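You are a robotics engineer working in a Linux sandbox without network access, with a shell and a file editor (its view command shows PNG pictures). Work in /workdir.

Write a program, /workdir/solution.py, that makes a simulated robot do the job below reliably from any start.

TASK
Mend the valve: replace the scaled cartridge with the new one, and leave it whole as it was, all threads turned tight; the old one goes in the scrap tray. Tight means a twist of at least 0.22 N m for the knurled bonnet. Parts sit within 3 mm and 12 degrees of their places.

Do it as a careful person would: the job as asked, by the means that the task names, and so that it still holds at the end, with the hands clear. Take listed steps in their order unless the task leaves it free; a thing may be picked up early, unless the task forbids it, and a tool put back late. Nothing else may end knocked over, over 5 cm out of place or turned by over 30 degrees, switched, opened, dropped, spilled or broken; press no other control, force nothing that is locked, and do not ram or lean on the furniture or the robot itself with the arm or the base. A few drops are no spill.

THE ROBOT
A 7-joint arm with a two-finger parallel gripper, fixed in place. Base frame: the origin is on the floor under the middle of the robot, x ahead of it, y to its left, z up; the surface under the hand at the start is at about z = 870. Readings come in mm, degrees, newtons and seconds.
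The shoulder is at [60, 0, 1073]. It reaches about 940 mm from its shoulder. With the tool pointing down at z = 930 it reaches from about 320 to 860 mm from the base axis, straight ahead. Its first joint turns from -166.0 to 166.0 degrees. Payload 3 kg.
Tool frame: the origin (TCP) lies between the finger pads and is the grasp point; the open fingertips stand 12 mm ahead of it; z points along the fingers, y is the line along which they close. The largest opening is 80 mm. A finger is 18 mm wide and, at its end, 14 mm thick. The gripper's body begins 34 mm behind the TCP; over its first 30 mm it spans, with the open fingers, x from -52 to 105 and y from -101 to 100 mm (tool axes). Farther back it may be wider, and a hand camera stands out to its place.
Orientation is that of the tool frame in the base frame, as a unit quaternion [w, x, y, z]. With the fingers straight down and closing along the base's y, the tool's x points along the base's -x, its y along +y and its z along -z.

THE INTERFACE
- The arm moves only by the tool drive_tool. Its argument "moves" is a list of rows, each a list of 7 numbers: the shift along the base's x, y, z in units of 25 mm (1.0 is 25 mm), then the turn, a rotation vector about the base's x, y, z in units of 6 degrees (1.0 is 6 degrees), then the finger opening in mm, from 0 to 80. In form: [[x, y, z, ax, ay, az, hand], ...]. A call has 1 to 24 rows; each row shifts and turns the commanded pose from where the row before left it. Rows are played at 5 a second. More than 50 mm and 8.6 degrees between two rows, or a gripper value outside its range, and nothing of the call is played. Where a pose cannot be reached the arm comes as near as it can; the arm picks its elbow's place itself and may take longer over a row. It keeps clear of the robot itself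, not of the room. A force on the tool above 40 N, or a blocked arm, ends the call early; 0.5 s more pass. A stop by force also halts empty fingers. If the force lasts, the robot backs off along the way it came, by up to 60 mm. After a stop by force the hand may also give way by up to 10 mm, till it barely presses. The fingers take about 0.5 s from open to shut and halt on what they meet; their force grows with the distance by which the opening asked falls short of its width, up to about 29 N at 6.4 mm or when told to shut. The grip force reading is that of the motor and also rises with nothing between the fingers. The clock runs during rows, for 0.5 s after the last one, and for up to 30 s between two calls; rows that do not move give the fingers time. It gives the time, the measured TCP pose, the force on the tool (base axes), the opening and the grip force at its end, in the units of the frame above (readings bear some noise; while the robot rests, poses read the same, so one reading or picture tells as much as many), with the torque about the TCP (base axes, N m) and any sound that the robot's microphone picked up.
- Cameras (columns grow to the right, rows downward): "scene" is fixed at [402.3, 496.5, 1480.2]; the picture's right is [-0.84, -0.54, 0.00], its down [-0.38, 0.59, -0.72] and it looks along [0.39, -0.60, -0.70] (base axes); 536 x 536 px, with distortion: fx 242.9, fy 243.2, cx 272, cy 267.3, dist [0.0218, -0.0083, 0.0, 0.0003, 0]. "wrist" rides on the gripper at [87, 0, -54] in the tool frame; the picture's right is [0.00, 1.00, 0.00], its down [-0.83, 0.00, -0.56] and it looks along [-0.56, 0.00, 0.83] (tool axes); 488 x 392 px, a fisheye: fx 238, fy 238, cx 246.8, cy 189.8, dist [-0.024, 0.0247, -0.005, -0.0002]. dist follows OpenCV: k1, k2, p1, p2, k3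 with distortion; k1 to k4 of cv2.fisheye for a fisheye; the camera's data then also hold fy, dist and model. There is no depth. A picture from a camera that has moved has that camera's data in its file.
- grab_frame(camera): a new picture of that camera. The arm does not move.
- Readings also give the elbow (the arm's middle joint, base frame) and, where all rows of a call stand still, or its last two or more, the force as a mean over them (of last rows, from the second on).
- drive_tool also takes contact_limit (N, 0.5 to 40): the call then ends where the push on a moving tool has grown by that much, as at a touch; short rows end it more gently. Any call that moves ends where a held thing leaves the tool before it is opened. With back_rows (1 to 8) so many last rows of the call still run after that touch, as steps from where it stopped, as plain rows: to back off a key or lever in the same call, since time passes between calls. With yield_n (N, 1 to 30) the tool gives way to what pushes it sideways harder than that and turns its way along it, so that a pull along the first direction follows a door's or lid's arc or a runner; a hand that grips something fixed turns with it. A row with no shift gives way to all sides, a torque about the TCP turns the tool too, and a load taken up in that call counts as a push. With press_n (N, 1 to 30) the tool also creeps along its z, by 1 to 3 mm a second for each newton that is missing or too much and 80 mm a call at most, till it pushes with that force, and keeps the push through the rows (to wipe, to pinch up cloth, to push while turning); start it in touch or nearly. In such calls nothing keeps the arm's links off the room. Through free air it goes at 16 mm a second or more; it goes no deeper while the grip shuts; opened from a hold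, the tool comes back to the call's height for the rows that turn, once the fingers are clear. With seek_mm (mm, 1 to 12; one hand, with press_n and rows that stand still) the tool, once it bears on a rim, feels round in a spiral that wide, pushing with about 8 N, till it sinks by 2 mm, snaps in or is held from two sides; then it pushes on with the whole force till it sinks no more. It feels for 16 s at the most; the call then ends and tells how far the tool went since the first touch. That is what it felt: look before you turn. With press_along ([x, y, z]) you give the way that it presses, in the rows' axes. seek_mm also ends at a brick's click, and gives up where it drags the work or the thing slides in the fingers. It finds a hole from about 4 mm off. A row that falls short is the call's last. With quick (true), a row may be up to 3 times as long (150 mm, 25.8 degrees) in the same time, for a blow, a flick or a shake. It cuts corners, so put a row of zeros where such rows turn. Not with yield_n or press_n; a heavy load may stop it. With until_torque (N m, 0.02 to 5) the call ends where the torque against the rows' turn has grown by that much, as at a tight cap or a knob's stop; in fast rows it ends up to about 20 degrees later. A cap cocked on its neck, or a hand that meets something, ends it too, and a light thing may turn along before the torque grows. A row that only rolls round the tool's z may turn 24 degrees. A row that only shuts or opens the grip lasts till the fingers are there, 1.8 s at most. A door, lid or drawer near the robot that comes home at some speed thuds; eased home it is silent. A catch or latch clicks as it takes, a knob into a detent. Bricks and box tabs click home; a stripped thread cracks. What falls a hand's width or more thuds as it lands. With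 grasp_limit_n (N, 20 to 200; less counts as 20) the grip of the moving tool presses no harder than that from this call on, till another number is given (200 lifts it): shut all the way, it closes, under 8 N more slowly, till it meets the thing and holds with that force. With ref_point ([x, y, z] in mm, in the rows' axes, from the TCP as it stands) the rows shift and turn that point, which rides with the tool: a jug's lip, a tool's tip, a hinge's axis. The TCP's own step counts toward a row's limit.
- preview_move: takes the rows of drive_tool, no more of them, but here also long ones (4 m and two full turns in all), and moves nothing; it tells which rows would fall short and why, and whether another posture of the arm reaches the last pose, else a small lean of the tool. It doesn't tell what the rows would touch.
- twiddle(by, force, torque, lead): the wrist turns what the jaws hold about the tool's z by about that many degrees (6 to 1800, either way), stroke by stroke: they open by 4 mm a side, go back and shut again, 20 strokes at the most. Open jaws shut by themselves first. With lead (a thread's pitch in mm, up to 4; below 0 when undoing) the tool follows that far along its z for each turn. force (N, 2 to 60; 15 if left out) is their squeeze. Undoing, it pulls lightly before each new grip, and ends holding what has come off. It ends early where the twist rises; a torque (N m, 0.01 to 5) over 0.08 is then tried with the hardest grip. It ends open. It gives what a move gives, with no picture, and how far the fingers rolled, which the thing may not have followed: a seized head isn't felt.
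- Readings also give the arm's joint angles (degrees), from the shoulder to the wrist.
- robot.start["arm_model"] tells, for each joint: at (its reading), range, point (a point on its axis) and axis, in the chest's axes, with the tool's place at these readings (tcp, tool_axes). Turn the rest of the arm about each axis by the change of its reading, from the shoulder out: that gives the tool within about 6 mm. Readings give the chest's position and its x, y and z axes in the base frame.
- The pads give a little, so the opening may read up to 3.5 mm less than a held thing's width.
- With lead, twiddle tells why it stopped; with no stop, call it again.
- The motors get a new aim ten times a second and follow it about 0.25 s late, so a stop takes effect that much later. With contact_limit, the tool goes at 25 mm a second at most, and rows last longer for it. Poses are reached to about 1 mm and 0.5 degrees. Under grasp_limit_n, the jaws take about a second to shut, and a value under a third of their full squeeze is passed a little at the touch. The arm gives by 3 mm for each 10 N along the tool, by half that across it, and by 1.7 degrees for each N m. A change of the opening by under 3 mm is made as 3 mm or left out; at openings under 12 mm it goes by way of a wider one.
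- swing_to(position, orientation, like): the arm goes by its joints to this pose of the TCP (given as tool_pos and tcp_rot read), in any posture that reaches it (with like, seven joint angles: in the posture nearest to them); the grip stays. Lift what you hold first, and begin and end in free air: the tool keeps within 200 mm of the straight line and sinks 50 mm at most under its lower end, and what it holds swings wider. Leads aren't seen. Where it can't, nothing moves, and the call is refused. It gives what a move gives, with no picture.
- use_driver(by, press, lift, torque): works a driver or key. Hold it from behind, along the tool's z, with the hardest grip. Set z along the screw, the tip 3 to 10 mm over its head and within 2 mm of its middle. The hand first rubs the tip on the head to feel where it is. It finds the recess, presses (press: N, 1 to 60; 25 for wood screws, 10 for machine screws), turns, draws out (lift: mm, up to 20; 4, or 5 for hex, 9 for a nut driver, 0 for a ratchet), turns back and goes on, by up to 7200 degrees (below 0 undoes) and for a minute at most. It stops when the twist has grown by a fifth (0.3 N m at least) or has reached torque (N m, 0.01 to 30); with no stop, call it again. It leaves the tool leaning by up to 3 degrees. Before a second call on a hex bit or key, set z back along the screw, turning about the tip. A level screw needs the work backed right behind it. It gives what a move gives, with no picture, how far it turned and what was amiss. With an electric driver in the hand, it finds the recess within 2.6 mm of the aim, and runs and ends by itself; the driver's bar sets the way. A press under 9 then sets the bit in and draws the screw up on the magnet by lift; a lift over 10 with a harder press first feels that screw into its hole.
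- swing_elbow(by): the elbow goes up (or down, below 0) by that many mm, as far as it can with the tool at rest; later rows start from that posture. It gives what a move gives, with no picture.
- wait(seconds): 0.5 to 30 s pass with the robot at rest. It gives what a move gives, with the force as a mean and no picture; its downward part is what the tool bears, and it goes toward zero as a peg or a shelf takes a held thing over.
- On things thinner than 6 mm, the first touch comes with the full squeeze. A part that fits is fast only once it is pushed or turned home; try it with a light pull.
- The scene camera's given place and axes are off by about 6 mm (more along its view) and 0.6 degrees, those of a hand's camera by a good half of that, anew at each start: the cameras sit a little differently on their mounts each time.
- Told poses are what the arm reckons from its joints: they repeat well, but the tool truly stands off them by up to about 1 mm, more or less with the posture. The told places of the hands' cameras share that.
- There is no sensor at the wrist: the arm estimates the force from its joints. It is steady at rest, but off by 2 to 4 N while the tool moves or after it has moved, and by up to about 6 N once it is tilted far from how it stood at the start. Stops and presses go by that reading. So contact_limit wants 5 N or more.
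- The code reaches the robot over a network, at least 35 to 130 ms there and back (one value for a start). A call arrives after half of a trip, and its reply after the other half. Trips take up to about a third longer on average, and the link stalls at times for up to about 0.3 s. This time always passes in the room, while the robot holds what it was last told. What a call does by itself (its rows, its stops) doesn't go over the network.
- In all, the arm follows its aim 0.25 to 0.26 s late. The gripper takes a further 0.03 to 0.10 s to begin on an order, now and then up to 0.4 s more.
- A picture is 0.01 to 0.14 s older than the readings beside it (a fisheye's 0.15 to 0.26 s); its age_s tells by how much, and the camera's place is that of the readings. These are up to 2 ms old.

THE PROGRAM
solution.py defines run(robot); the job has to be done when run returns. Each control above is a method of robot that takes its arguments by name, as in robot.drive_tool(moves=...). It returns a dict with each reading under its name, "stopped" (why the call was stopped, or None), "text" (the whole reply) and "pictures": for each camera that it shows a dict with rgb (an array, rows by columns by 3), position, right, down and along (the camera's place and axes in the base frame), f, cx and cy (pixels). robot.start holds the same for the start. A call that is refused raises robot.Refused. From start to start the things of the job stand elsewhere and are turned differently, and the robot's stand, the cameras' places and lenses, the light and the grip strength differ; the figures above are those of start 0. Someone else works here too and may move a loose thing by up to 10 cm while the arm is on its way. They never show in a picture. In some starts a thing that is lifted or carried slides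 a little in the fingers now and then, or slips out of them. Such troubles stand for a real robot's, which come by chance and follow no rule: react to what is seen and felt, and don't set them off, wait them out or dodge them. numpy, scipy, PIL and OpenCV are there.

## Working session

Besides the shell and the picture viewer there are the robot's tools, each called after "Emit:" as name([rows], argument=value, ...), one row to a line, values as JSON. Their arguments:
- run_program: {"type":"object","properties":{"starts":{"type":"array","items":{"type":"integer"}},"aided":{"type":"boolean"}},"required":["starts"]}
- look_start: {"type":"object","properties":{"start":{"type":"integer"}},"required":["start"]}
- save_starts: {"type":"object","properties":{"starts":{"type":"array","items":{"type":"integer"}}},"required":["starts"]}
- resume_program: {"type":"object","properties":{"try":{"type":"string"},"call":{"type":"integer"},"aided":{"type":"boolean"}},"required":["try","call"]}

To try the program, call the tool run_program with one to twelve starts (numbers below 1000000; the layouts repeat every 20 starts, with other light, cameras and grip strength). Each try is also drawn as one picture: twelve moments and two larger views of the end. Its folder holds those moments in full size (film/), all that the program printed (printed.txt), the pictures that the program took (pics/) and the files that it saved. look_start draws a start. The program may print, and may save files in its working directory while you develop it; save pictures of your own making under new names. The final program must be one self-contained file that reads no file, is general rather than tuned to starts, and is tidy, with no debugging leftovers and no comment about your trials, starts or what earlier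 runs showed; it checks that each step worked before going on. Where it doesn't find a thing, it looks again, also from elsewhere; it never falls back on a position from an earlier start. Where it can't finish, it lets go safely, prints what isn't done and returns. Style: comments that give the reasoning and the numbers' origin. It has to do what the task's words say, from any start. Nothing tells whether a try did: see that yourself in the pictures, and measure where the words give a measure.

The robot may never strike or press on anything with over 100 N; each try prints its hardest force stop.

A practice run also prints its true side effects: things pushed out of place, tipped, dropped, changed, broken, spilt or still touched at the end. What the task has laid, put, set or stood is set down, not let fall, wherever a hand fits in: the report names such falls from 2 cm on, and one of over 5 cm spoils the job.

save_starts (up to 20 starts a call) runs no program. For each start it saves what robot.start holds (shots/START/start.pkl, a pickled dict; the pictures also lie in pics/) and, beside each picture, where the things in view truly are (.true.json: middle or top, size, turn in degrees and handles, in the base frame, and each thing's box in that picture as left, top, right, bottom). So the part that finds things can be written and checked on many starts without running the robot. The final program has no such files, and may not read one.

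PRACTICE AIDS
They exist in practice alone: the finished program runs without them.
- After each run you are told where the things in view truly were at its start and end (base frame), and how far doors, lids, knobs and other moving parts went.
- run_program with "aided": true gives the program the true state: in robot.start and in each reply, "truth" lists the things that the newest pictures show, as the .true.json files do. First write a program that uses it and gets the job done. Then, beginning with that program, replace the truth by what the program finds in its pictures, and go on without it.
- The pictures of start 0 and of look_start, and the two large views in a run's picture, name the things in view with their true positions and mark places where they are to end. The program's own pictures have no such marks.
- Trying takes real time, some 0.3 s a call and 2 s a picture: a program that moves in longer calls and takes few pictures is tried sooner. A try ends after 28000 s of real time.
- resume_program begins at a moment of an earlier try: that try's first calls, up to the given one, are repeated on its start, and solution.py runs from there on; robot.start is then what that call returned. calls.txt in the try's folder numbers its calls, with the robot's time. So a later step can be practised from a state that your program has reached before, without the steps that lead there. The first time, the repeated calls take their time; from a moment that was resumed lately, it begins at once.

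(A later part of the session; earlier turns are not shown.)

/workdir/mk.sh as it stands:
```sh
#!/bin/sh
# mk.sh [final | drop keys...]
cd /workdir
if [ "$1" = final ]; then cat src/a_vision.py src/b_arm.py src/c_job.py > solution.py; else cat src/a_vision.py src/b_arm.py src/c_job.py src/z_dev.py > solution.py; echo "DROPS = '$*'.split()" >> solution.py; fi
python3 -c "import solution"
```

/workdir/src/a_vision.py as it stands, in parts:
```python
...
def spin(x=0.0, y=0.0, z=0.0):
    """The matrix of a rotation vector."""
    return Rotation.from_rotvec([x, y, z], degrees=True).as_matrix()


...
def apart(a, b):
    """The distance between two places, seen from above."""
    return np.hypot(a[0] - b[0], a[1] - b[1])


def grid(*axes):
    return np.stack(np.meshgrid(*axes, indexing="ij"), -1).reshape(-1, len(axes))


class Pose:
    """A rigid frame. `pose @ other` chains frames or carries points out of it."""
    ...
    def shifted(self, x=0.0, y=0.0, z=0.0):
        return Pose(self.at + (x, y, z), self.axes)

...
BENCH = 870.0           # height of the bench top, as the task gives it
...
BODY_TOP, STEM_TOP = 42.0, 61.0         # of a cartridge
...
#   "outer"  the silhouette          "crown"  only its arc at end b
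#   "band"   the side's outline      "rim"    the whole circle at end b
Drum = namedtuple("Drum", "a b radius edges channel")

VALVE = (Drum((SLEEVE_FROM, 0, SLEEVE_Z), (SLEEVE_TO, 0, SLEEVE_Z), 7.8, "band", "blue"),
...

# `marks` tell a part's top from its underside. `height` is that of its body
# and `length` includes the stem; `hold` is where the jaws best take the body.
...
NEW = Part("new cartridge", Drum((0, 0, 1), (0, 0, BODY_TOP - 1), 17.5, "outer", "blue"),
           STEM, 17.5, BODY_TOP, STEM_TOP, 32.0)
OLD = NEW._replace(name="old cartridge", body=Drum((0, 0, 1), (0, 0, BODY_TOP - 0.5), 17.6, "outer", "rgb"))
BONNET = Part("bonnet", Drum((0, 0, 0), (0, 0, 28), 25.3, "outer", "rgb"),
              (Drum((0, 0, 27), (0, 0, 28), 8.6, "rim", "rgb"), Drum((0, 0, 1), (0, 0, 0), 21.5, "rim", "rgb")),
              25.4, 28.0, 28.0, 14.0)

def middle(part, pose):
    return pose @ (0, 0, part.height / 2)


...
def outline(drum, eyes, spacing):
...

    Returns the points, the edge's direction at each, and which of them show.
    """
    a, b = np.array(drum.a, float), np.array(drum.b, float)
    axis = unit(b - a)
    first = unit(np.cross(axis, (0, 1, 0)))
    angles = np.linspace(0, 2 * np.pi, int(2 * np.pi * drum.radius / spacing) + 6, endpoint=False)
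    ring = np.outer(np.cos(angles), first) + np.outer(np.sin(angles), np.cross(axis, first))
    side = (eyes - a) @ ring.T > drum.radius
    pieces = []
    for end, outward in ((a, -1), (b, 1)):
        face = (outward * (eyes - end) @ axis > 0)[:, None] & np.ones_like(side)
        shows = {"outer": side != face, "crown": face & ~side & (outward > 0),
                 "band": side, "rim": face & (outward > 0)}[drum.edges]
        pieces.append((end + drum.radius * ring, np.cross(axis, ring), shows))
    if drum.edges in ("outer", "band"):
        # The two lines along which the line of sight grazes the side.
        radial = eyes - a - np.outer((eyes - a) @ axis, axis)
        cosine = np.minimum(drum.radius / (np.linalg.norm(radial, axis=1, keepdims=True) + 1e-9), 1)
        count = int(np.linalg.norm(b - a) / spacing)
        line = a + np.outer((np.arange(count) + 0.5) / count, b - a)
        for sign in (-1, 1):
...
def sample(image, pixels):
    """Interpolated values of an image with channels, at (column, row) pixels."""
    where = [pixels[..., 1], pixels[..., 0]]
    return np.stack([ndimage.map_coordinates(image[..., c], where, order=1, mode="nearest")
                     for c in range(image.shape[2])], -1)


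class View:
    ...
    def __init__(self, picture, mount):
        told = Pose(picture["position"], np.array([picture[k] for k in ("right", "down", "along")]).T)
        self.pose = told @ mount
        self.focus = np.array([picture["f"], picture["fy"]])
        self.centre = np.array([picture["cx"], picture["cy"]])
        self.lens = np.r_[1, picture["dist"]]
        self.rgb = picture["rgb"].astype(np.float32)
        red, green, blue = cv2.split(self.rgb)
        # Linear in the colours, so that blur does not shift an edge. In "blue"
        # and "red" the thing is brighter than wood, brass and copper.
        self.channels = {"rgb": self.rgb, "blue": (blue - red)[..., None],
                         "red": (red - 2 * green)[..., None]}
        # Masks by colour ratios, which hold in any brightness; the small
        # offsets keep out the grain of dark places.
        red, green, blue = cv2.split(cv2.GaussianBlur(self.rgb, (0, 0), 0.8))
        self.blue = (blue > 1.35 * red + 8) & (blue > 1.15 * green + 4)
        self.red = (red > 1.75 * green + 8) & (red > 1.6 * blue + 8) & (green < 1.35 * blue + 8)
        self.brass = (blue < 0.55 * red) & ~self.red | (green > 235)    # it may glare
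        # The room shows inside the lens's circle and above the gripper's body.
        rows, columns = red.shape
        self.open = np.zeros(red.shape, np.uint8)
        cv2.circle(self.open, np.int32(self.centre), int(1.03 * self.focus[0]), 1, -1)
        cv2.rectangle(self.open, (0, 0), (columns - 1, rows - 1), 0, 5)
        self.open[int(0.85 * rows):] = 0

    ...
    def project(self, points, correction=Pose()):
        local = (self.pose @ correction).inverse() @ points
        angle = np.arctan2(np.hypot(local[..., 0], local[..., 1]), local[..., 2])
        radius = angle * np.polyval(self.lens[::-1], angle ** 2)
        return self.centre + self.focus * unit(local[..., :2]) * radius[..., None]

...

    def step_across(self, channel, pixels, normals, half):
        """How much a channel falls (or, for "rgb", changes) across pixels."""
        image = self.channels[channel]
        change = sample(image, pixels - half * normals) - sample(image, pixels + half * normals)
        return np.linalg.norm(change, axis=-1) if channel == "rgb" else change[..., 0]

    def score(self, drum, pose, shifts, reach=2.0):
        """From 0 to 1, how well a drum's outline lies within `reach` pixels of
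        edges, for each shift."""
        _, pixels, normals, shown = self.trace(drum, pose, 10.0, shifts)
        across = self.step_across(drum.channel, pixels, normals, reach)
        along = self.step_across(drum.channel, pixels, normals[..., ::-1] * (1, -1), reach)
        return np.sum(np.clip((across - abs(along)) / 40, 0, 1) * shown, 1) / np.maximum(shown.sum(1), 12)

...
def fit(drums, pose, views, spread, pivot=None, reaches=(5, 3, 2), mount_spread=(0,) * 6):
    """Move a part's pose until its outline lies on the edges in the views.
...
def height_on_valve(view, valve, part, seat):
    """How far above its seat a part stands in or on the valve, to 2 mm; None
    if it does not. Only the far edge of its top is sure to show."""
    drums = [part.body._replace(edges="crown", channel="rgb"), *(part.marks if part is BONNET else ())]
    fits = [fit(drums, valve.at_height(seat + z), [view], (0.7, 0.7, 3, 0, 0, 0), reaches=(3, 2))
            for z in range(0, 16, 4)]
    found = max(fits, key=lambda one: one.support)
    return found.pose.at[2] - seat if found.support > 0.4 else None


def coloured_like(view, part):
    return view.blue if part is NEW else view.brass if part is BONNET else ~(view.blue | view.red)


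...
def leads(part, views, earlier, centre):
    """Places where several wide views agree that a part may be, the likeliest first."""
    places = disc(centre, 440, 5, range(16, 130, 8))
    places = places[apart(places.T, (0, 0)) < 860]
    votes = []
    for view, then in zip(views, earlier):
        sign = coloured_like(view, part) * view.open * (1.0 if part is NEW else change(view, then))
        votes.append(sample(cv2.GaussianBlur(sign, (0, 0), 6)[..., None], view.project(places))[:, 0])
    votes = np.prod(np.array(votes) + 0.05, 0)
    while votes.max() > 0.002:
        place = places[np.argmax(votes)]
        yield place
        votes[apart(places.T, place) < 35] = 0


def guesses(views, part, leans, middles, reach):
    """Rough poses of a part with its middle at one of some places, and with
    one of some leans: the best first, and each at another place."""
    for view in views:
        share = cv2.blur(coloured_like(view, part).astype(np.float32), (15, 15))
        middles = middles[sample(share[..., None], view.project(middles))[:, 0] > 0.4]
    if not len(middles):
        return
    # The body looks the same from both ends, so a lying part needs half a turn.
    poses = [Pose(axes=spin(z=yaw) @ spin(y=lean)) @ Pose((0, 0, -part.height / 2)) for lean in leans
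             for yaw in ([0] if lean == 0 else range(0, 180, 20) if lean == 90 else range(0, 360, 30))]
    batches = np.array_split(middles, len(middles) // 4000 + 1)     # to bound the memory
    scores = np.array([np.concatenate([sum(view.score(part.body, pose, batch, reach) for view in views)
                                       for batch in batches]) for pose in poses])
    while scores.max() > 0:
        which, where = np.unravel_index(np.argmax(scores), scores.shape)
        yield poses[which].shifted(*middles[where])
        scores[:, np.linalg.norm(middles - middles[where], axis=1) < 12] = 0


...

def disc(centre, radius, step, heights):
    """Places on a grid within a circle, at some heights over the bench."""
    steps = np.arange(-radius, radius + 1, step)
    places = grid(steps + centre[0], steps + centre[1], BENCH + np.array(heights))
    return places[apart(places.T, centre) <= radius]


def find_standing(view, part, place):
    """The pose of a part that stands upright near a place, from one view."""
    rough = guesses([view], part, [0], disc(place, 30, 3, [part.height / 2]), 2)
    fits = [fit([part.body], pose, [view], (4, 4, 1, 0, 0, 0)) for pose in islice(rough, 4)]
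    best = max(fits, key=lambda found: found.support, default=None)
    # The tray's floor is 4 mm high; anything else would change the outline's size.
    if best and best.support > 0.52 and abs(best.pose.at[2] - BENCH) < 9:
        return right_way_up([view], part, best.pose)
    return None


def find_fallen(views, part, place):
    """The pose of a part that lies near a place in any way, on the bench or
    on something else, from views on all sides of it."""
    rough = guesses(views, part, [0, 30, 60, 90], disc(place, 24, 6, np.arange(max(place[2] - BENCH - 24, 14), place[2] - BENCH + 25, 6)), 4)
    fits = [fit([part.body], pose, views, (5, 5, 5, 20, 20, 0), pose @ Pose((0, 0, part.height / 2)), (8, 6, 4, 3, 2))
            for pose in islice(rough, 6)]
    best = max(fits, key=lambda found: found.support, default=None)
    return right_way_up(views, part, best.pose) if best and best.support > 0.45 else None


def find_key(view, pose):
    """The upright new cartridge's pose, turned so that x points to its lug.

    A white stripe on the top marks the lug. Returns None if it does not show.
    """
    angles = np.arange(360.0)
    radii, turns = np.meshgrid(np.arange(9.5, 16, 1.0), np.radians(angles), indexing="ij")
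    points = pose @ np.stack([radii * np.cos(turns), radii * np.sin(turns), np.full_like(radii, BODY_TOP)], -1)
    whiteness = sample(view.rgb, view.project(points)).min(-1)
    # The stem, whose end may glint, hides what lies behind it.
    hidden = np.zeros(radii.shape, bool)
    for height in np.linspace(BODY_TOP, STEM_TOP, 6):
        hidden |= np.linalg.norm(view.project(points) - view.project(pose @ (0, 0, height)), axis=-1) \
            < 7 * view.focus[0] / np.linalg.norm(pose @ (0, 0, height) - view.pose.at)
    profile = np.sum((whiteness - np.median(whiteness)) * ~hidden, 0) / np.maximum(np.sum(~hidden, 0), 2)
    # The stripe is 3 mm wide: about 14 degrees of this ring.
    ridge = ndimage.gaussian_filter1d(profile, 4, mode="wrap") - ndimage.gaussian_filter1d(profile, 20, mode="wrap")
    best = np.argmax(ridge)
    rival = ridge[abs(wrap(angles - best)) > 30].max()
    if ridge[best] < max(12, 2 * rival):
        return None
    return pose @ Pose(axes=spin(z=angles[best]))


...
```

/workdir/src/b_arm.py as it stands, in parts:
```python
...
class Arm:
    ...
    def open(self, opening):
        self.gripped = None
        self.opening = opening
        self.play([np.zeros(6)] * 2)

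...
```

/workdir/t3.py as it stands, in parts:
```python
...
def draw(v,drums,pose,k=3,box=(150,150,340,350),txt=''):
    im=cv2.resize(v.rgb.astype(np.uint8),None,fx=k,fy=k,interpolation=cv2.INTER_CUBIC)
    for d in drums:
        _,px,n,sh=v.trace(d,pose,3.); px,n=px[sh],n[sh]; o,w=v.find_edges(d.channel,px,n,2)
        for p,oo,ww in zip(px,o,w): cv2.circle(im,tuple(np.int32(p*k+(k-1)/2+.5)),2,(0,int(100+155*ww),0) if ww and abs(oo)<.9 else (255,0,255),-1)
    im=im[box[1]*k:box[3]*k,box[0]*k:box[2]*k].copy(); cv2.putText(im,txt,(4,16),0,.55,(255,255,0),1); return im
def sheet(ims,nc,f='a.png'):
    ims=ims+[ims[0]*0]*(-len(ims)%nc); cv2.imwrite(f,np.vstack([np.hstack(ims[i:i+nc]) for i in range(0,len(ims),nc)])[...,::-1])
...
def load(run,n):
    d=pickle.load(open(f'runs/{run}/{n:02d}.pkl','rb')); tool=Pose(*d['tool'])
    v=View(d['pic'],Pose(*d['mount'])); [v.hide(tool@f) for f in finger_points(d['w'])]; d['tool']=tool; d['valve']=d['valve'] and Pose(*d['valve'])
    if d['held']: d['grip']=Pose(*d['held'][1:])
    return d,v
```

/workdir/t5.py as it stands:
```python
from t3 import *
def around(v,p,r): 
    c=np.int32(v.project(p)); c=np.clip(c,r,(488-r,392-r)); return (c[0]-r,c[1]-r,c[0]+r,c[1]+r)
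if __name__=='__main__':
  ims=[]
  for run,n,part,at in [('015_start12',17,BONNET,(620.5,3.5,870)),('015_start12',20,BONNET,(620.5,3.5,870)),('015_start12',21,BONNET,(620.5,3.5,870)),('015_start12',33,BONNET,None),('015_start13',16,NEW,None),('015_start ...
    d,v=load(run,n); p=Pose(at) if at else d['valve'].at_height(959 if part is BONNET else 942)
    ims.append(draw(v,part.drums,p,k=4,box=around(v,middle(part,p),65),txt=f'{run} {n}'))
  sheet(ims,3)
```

View /workdir/runs/022_start15/film.png

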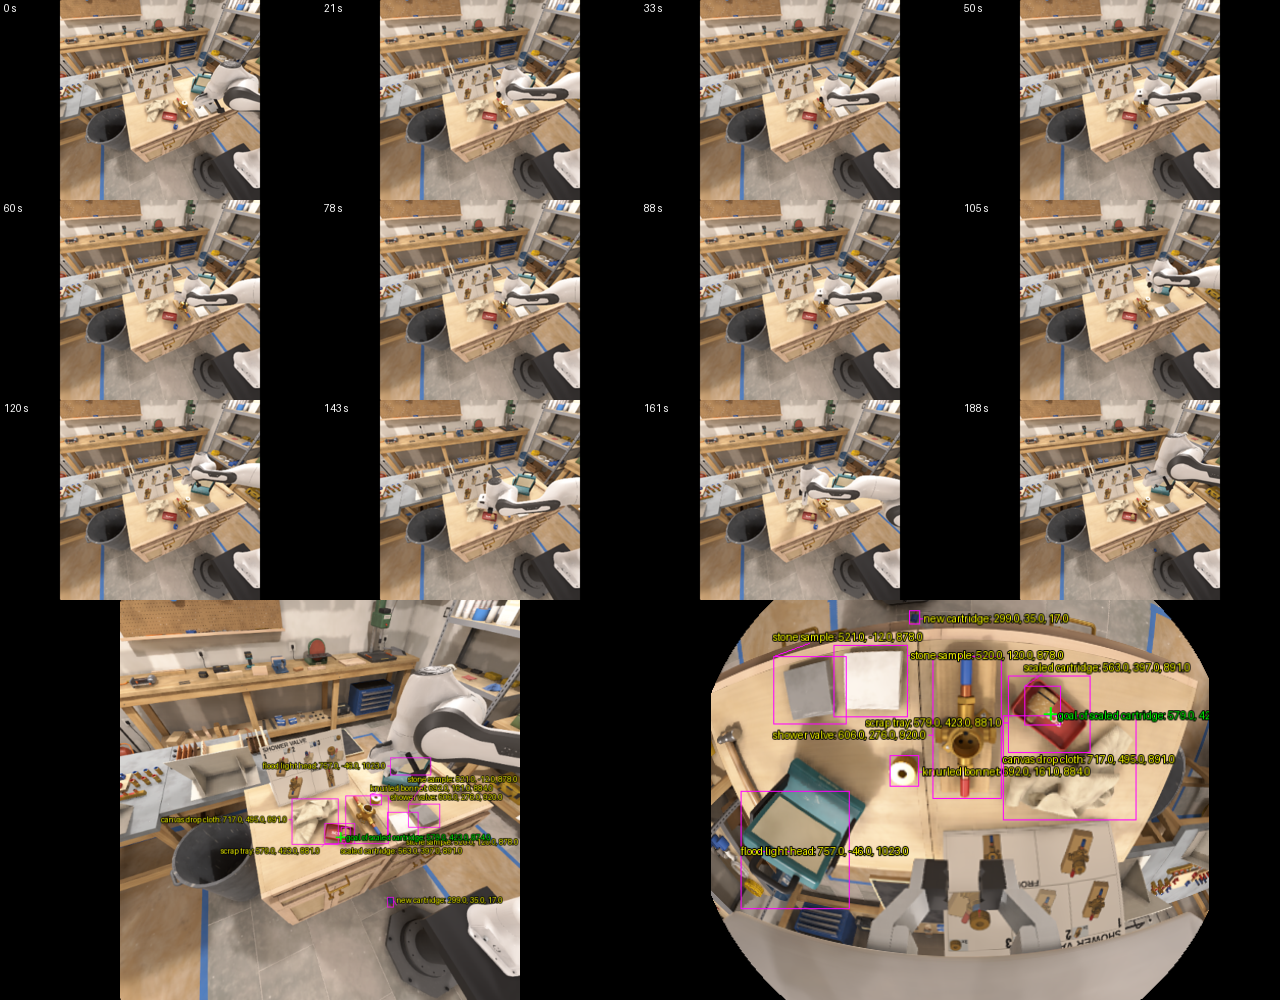

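```bash
cd /workdir && cat > t15.py <<'EOF'
from t5 import *
import re
NAMES={'b':(BONNET,'knurled bonnet'),'o':(OLD,'scaled cartridge'),'n':(NEW,'new cartridge')}
def studies(pattern):
    for r in sorted(glob.glob(f'runs/{pattern}')):
        for m in re.finditer(r'STUDY (\w) (\d+)',open(r+'/log.txt').read()):
            n=int(m[2]); part,name=NAMES[m[1]]
            try: close=[load(r[5:],k) for k in range(n+3,n+7)]
            except FileNotFoundError: continue
            if close[1][0]['who'] not in('examine','g'): continue
            yield r[5:],n,part,close[-1][0]['truth'].get(name),[v for _,v in close]
if __name__=='__main__':
    T=load('022_start8',30)[0]['truth']; vc=np.array(T['shower valve']['centre'])
    for k in T:
        if 'flood' in k or 'leaflet' in k or 'valve' in k: print(k,np.array(T[k]['centre'])-vc*(1,1,0),{a:b for a,b in T[k].items() if a in('size','yaw','tilt','foot_top_z')})
    ims=[]
    for r,n,part,t,views in studies('022_*'):
        if t['tilt']>10 or (part is OLD and t['centre'][2]<920 and len(ims)<12 and r[-1]=='7'):
            for v in views[::2]+views[3:]: ims.append(draw(v,[],None,k=3,box=around(v,np.array(t['centre']),44),txt=f'{r[9:]} {part.name[0]} tilt {t["tilt"]}'))
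    sheet(ims,6)
EOF
python3 t15.py
```

```text
shower valve [  0.   0. 920.] {'size': [92.0, 240.0, 100.0], 'yaw': -90.0, 'tilt': 0, 'foot_top_z': [870.0, 970.0]}
flood light head [ 153. -320. 1023.] {}
shower valve leaflet [ 347.  176. 1003.] {'size': [420.0, 193.0, 265.0], 'yaw': -91.0, 'tilt': 0, 'foot_top_z': [870.0, 1135.0]}
flood light [ 203. -362.  955.] {'size': [200.0, 230.0, 170.0], 'yaw': -130.0, 'tilt': 0, 'foot_top_z': [870.0, 1040.0]}
flood light switch [ 192. -444.  915.] {}
```

View /workdir/a.png

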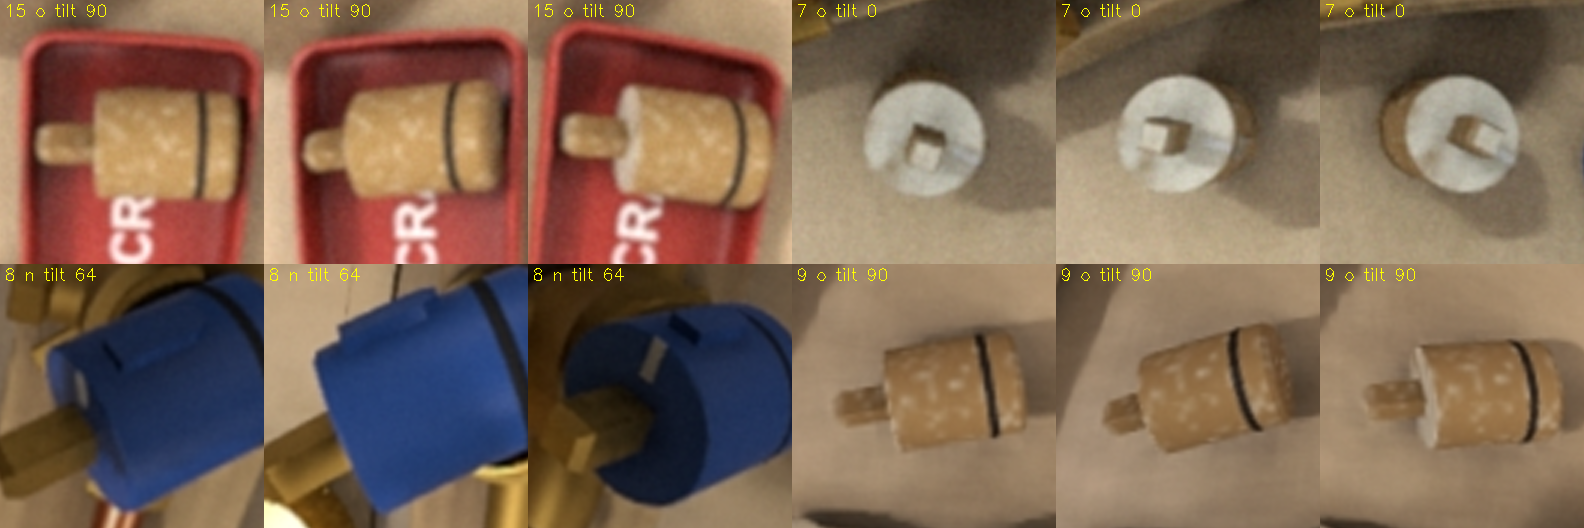

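```bash
cd /workdir && python3 - <<'EOF'
s=open('src/a_vision.py').read()
old=s[s.index("# `marks` tell a part's top"):s.index('def middle(')]
new='''# `marks` are details that tell a part's top from its underside. `height` is
# that of its body, and `length` includes the stem; `hold` is the height at
# which the jaws best take the body.
Part = namedtuple("Part", "name body marks radius height length hold")
STEM = Drum((0, 0, BODY_TOP), (0, 0, STEM_TOP), 5.0, "outer", "rgb")
O_RING = Drum((0, 0, 8), (0, 0, 9), 17.7, "ring", "line")
SCALE = Drum((0, 0, BODY_TOP - 1), (0, 0, BODY_TOP), 17.0, "rim", "rgb")      # a white crust on the top
HOLE = Drum((0, 0, 27), (0, 0, 28), 8.6, "rim", "rgb")
BORE = Drum((0, 0, 1), (0, 0, 0), 21.5, "rim", "rgb")
# A cartridge's ends are chamfered by 1 mm.
NEW = Part("new cartridge", Drum((0, 0, 1), (0, 0, BODY_TOP - 1), 17.5, "outer", "blue"),
           (STEM, O_RING), 17.5, BODY_TOP, STEM_TOP, 32.0)
OLD = Part("old cartridge", Drum((0, 0, 1), (0, 0, BODY_TOP - 0.5), 17.6, "outer", "rgb"),
           (STEM, O_RING, SCALE), 17.5, BODY_TOP, STEM_TOP, 32.0)
BONNET = Part("bonnet", Drum((0, 0, 0), (0, 0, 28), 25.3, "outer", "rgb"), (HOLE, BORE), 25.4, 28.0, 28.0, 14.0)


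'''
s=s.replace(old,new)
s=s.replace('''#   "band"   the side's outline      "rim"    the whole circle at end b
''','''#   "band"   the side's outline      "rim"    the whole circle at end b
#   "ring"   the circle at end b, where the side faces the eye
''')
s=s.replace('''    side = (eyes - a) @ ring.T > drum.radius
''','''    side = (eyes - a) @ ring.T > drum.radius
    # A line on the side is lost where that is seen at a grazing angle.
    square = (eyes - a) @ ring.T > drum.radius + 0.3 * np.linalg.norm(eyes - a, axis=1, keepdims=True)
''')
s=s.replace('''                 "band": side, "rim": face & (outward > 0)}[drum.edges]''','''                 "band": side, "rim": face & (outward > 0), "ring": square & (outward > 0)}[drum.edges]''')
s=s.replace('''                         "red": (red - 2 * green)[..., None]}
''','''                         "red": (red - 2 * green)[..., None], "line": self.rgb.max(-1, keepdims=True)}
''')
old=s[s.index('    def step_across('):s.index('    def score(')]
new='''    def step_across(self, channel, pixels, normals, half):
        """How much a channel falls across pixels; for "rgb" how much it changes,
        and for "line" how much darker it is there than to both sides."""
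        image = self.channels[channel]
        if channel == "line":
            sides = np.minimum(sample(image, pixels - 3 * normals), sample(image, pixels + 3 * normals))
            return (sides - sample(image, pixels))[..., 0]
        change = sample(image, pixels - half * normals) - sample(image, pixels + half * normals)
        return np.linalg.norm(change, axis=-1) if channel == "rgb" else change[..., 0]

'''
s=s.replace(old,new)
old=s[s.index('def guesses('):s.index('def find_key(')]
new='''def disc(centre, radius, step, heights):
    """Places on a grid within a circle, at some heights."""
    steps = np.arange(-radius, radius + 1, step)
    places = grid(steps + centre[0], steps + centre[1], heights)
    return places[apart(places.T, centre) <= radius]


def guesses(views, part, leans, middles, reach):
    """Rough poses of a part with one of some leans and its middle at one of
    some places: the best first, and each unlike those before."""
    for view in views:
        share = cv2.blur(coloured_like(view, part).astype(np.float32), (15, 15))
        middles = middles[sample(share[..., None], view.project(middles))[:, 0] > 0.4]
    if not len(middles):
        return
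    poses = [Pose(axes=spin(z=yaw) @ spin(y=lean)) @ Pose((0, 0, -part.height / 2))
             for lean in leans for yaw in range(0, 360, 15 if lean % 180 else 360)]
    axes = np.array([pose.axes[:, 2] for pose in poses])
    scores = np.array([sum(view.score(part.body, pose, middles, reach) for view in views) for pose in poses])
    while scores.max() > 0:
        which, where = np.unravel_index(np.argmax(scores), scores.shape)
        yield poses[which].shifted(*middles[where])
        scores[np.ix_(abs(axes @ axes[which]) > 0.9, np.linalg.norm(middles - middles[where], axis=1) < 10)] = 0


def fit_either_way(views, part, pose, spread, reaches):
    """Fit a part's body, then its marks too, as it is and turned end for end."""
    centre = Pose((0, 0, part.height / 2))
    pose = fit([part.body], pose, views, spread, pose @ centre, reaches).pose
    return [fit([part.body, *part.marks], one, views, spread, one @ centre, (4, 3, 2))
            for one in (pose, pose @ Pose((0, 0, part.height), spin(y=180)))]


def find_standing(view, part, place):
    """The pose of a part that still stands upright at about a place, from one view."""
    rough = guesses([view], part, [0], disc(place, 18, 3, [place[2]]), 2)
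    fits = [fit([part.body], pose, [view], (4, 4, 1, 0, 0, 0)) for pose in islice(rough, 3)]
    best = max(fits, key=lambda found: found.support, default=None)
    return best.pose if best and best.support > 0.52 else None


def find_fallen(views, part, place):
    """The pose of a part that lies near a place in any way, on the bench or
    on something else, from views on all sides of it."""
    heights = place[2] + np.arange(-24, 25, 6)
    rough = guesses(views, part, range(0, 91, 18), disc(place, 24, 4, heights[heights > BENCH + 10]), 3)
    fits = [found for pose in islice(rough, 8)
            for found in fit_either_way(views, part, pose, (5, 5, 5, 15, 15, 0), (6, 4, 3))]
    best = max(fits, key=lambda found: found.support, default=None)
    return best.pose if best and best.support > 0.4 else None


'''
s=s.replace(old,new)
s=s.replace("places = disc(centre, 440, 5, range(16, 130, 8))","places = disc(centre, 440, 5, BENCH + np.arange(16, 130, 8))")
s=s.replace("*(part.marks if part is BONNET else ())]\n    fits","*([HOLE] if part is BONNET else [])]\n    fits")
open('src/a_vision.py','w').write(s)
EOF
./mk.sh; cat > t16.py <<'EOF'
from t15 import *
S.fit=S._fit
ims=[]
for r,n,part,t,views in studies(sys.argv[1]):
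    c=np.array(t['centre'])
    if len(sys.argv)>2 and t['tilt']<10: continue
    place=c+(5,-4,-3); t0=time.time()
    heights = place[2] + np.arange(-24, 25, 6)
    rough = guesses(views, part, range(0, 91, 18), disc(place, 24, 4, heights[heights > BENCH + 10]), 3)
    fits = [f for pose in islice(rough, 8) for f in fit_either_way(views, part, pose, (5, 5, 5, 15, 15, 0), (6, 4, 3))]
    fits.sort(key=lambda f:-f.support)
    if not fits: print(r,part.name,'none',t['centre']); continue
    b=fits[0]; err=lambda f:(f.pose@(0,0,part.length/2)-c)
    riv=[f for f in fits if f.pose.axes[:,2]@b.pose.axes[:,2]<.9 or np.linalg.norm(f.pose.at-b.pose.at)>6]
    print(r[4:],part.name[0],'tilt',t['tilt'],f'lean {b.pose.lean:.0f} sup {b.support:.2f} err',err(b).round(1),'rival',riv and f'{riv[0].support:.2f} l{riv[0].pose.lean:.0f}',f'{time.time()-t0:.0f}s')
    if t['tilt']>10:
        for v in views[::2]+views[3:]: ims.append(draw(v,[part.body,*part.marks],b.pose,k=3,box=around(v,c,44),txt=f'{r[9:]} {part.name[0]} tilt {t["tilt"]}'))
if ims: sheet(ims,6)
EOF
python3 t16.py '022_*'
```

```text
start15 b tilt 0 lean 2 sup 0.63 err [ 1.8  0.2 -1.3] rival 0.37 l179 9s
start15 o tilt 90 lean 86 sup 0.59 err [2.7 0.8 3.6] rival 0.44 l98 9s
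start16 b tilt 0 lean 0 sup 0.66 err [ 0.1  1.1 -0.3] rival 0.41 l179 15s
start16 o tilt 0 lean 33 sup 0.26 err [ 7.1  1.9 21.1] rival 0.24 l72 17s
start16 n tilt 0 lean 1 sup 0.54 err [1.7 1.5 1.3] rival 0.43 l180 5s
start4 b tilt 0 lean 4 sup 0.74 err [ 2.7 -1.7 -1.9] rival 0.42 l176 11s
start4 n tilt 0 lean 6 sup 0.37 err [ 4.2 -0.1  1.3] rival 0.36 l8 5s
022_start5 bonnet none [604.0, 225.0, 1027.0]
start5 o tilt 0 lean 159 sup 0.52 err [  8.8  -0.9 -24.3] rival 0.49 l24 17s
022_start5 new cartridge none [531.0, 319.0, 900.0]
start6 b tilt 0 lean 1 sup 0.77 err [ 0.7 -0.7 -1. ] rival 0.46 l177 11s
start6 o tilt 0 lean 6 sup 0.57 err [ 2.8 -1.4 -0.4] rival 0.51 l6 14s
start6 n tilt 0 lean 1 sup 0.62 err [ 1.1 -1.6  1.7] rival 0.49 l179 6s
start7 b tilt 0 lean 1 sup 0.75 err [ 1.1  0.7 -0.5] rival 0.45 l179 11s
start7 o tilt 0 lean 5 sup 0.70 err [ 0.8 -0.1  0.6] rival 0.50 l169 15s
start7 n tilt 0 lean 1 sup 0.59 err [1.2 0.7 1.3] rival 0.49 l180 6s
start8 b tilt 0 lean 1 sup 0.69 err [ 0.8  0.2 -0.8] rival 0.45 l19 12s
start8 o tilt 0 lean 1 sup 0.66 err [ 0.9 -1.1  1. ] rival 0.47 l18 15s
start8 n tilt 64 lean 65 sup 0.44 err [1.6 0.1 0.6] rival 0.38 l116 6s
start9 b tilt 0 lean 1 sup 0.75 err [-0.3 -0.5 -1.2] rival 0.54 l13 10s
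start9 o tilt 90 lean 97 sup 0.57 err [-1.4  0.   1.2] rival 0.44 l83 11s
start9 n tilt 0 lean 0 sup 0.57 err [-0.7  1.2  1.3] rival 0.43 l178 5s
```

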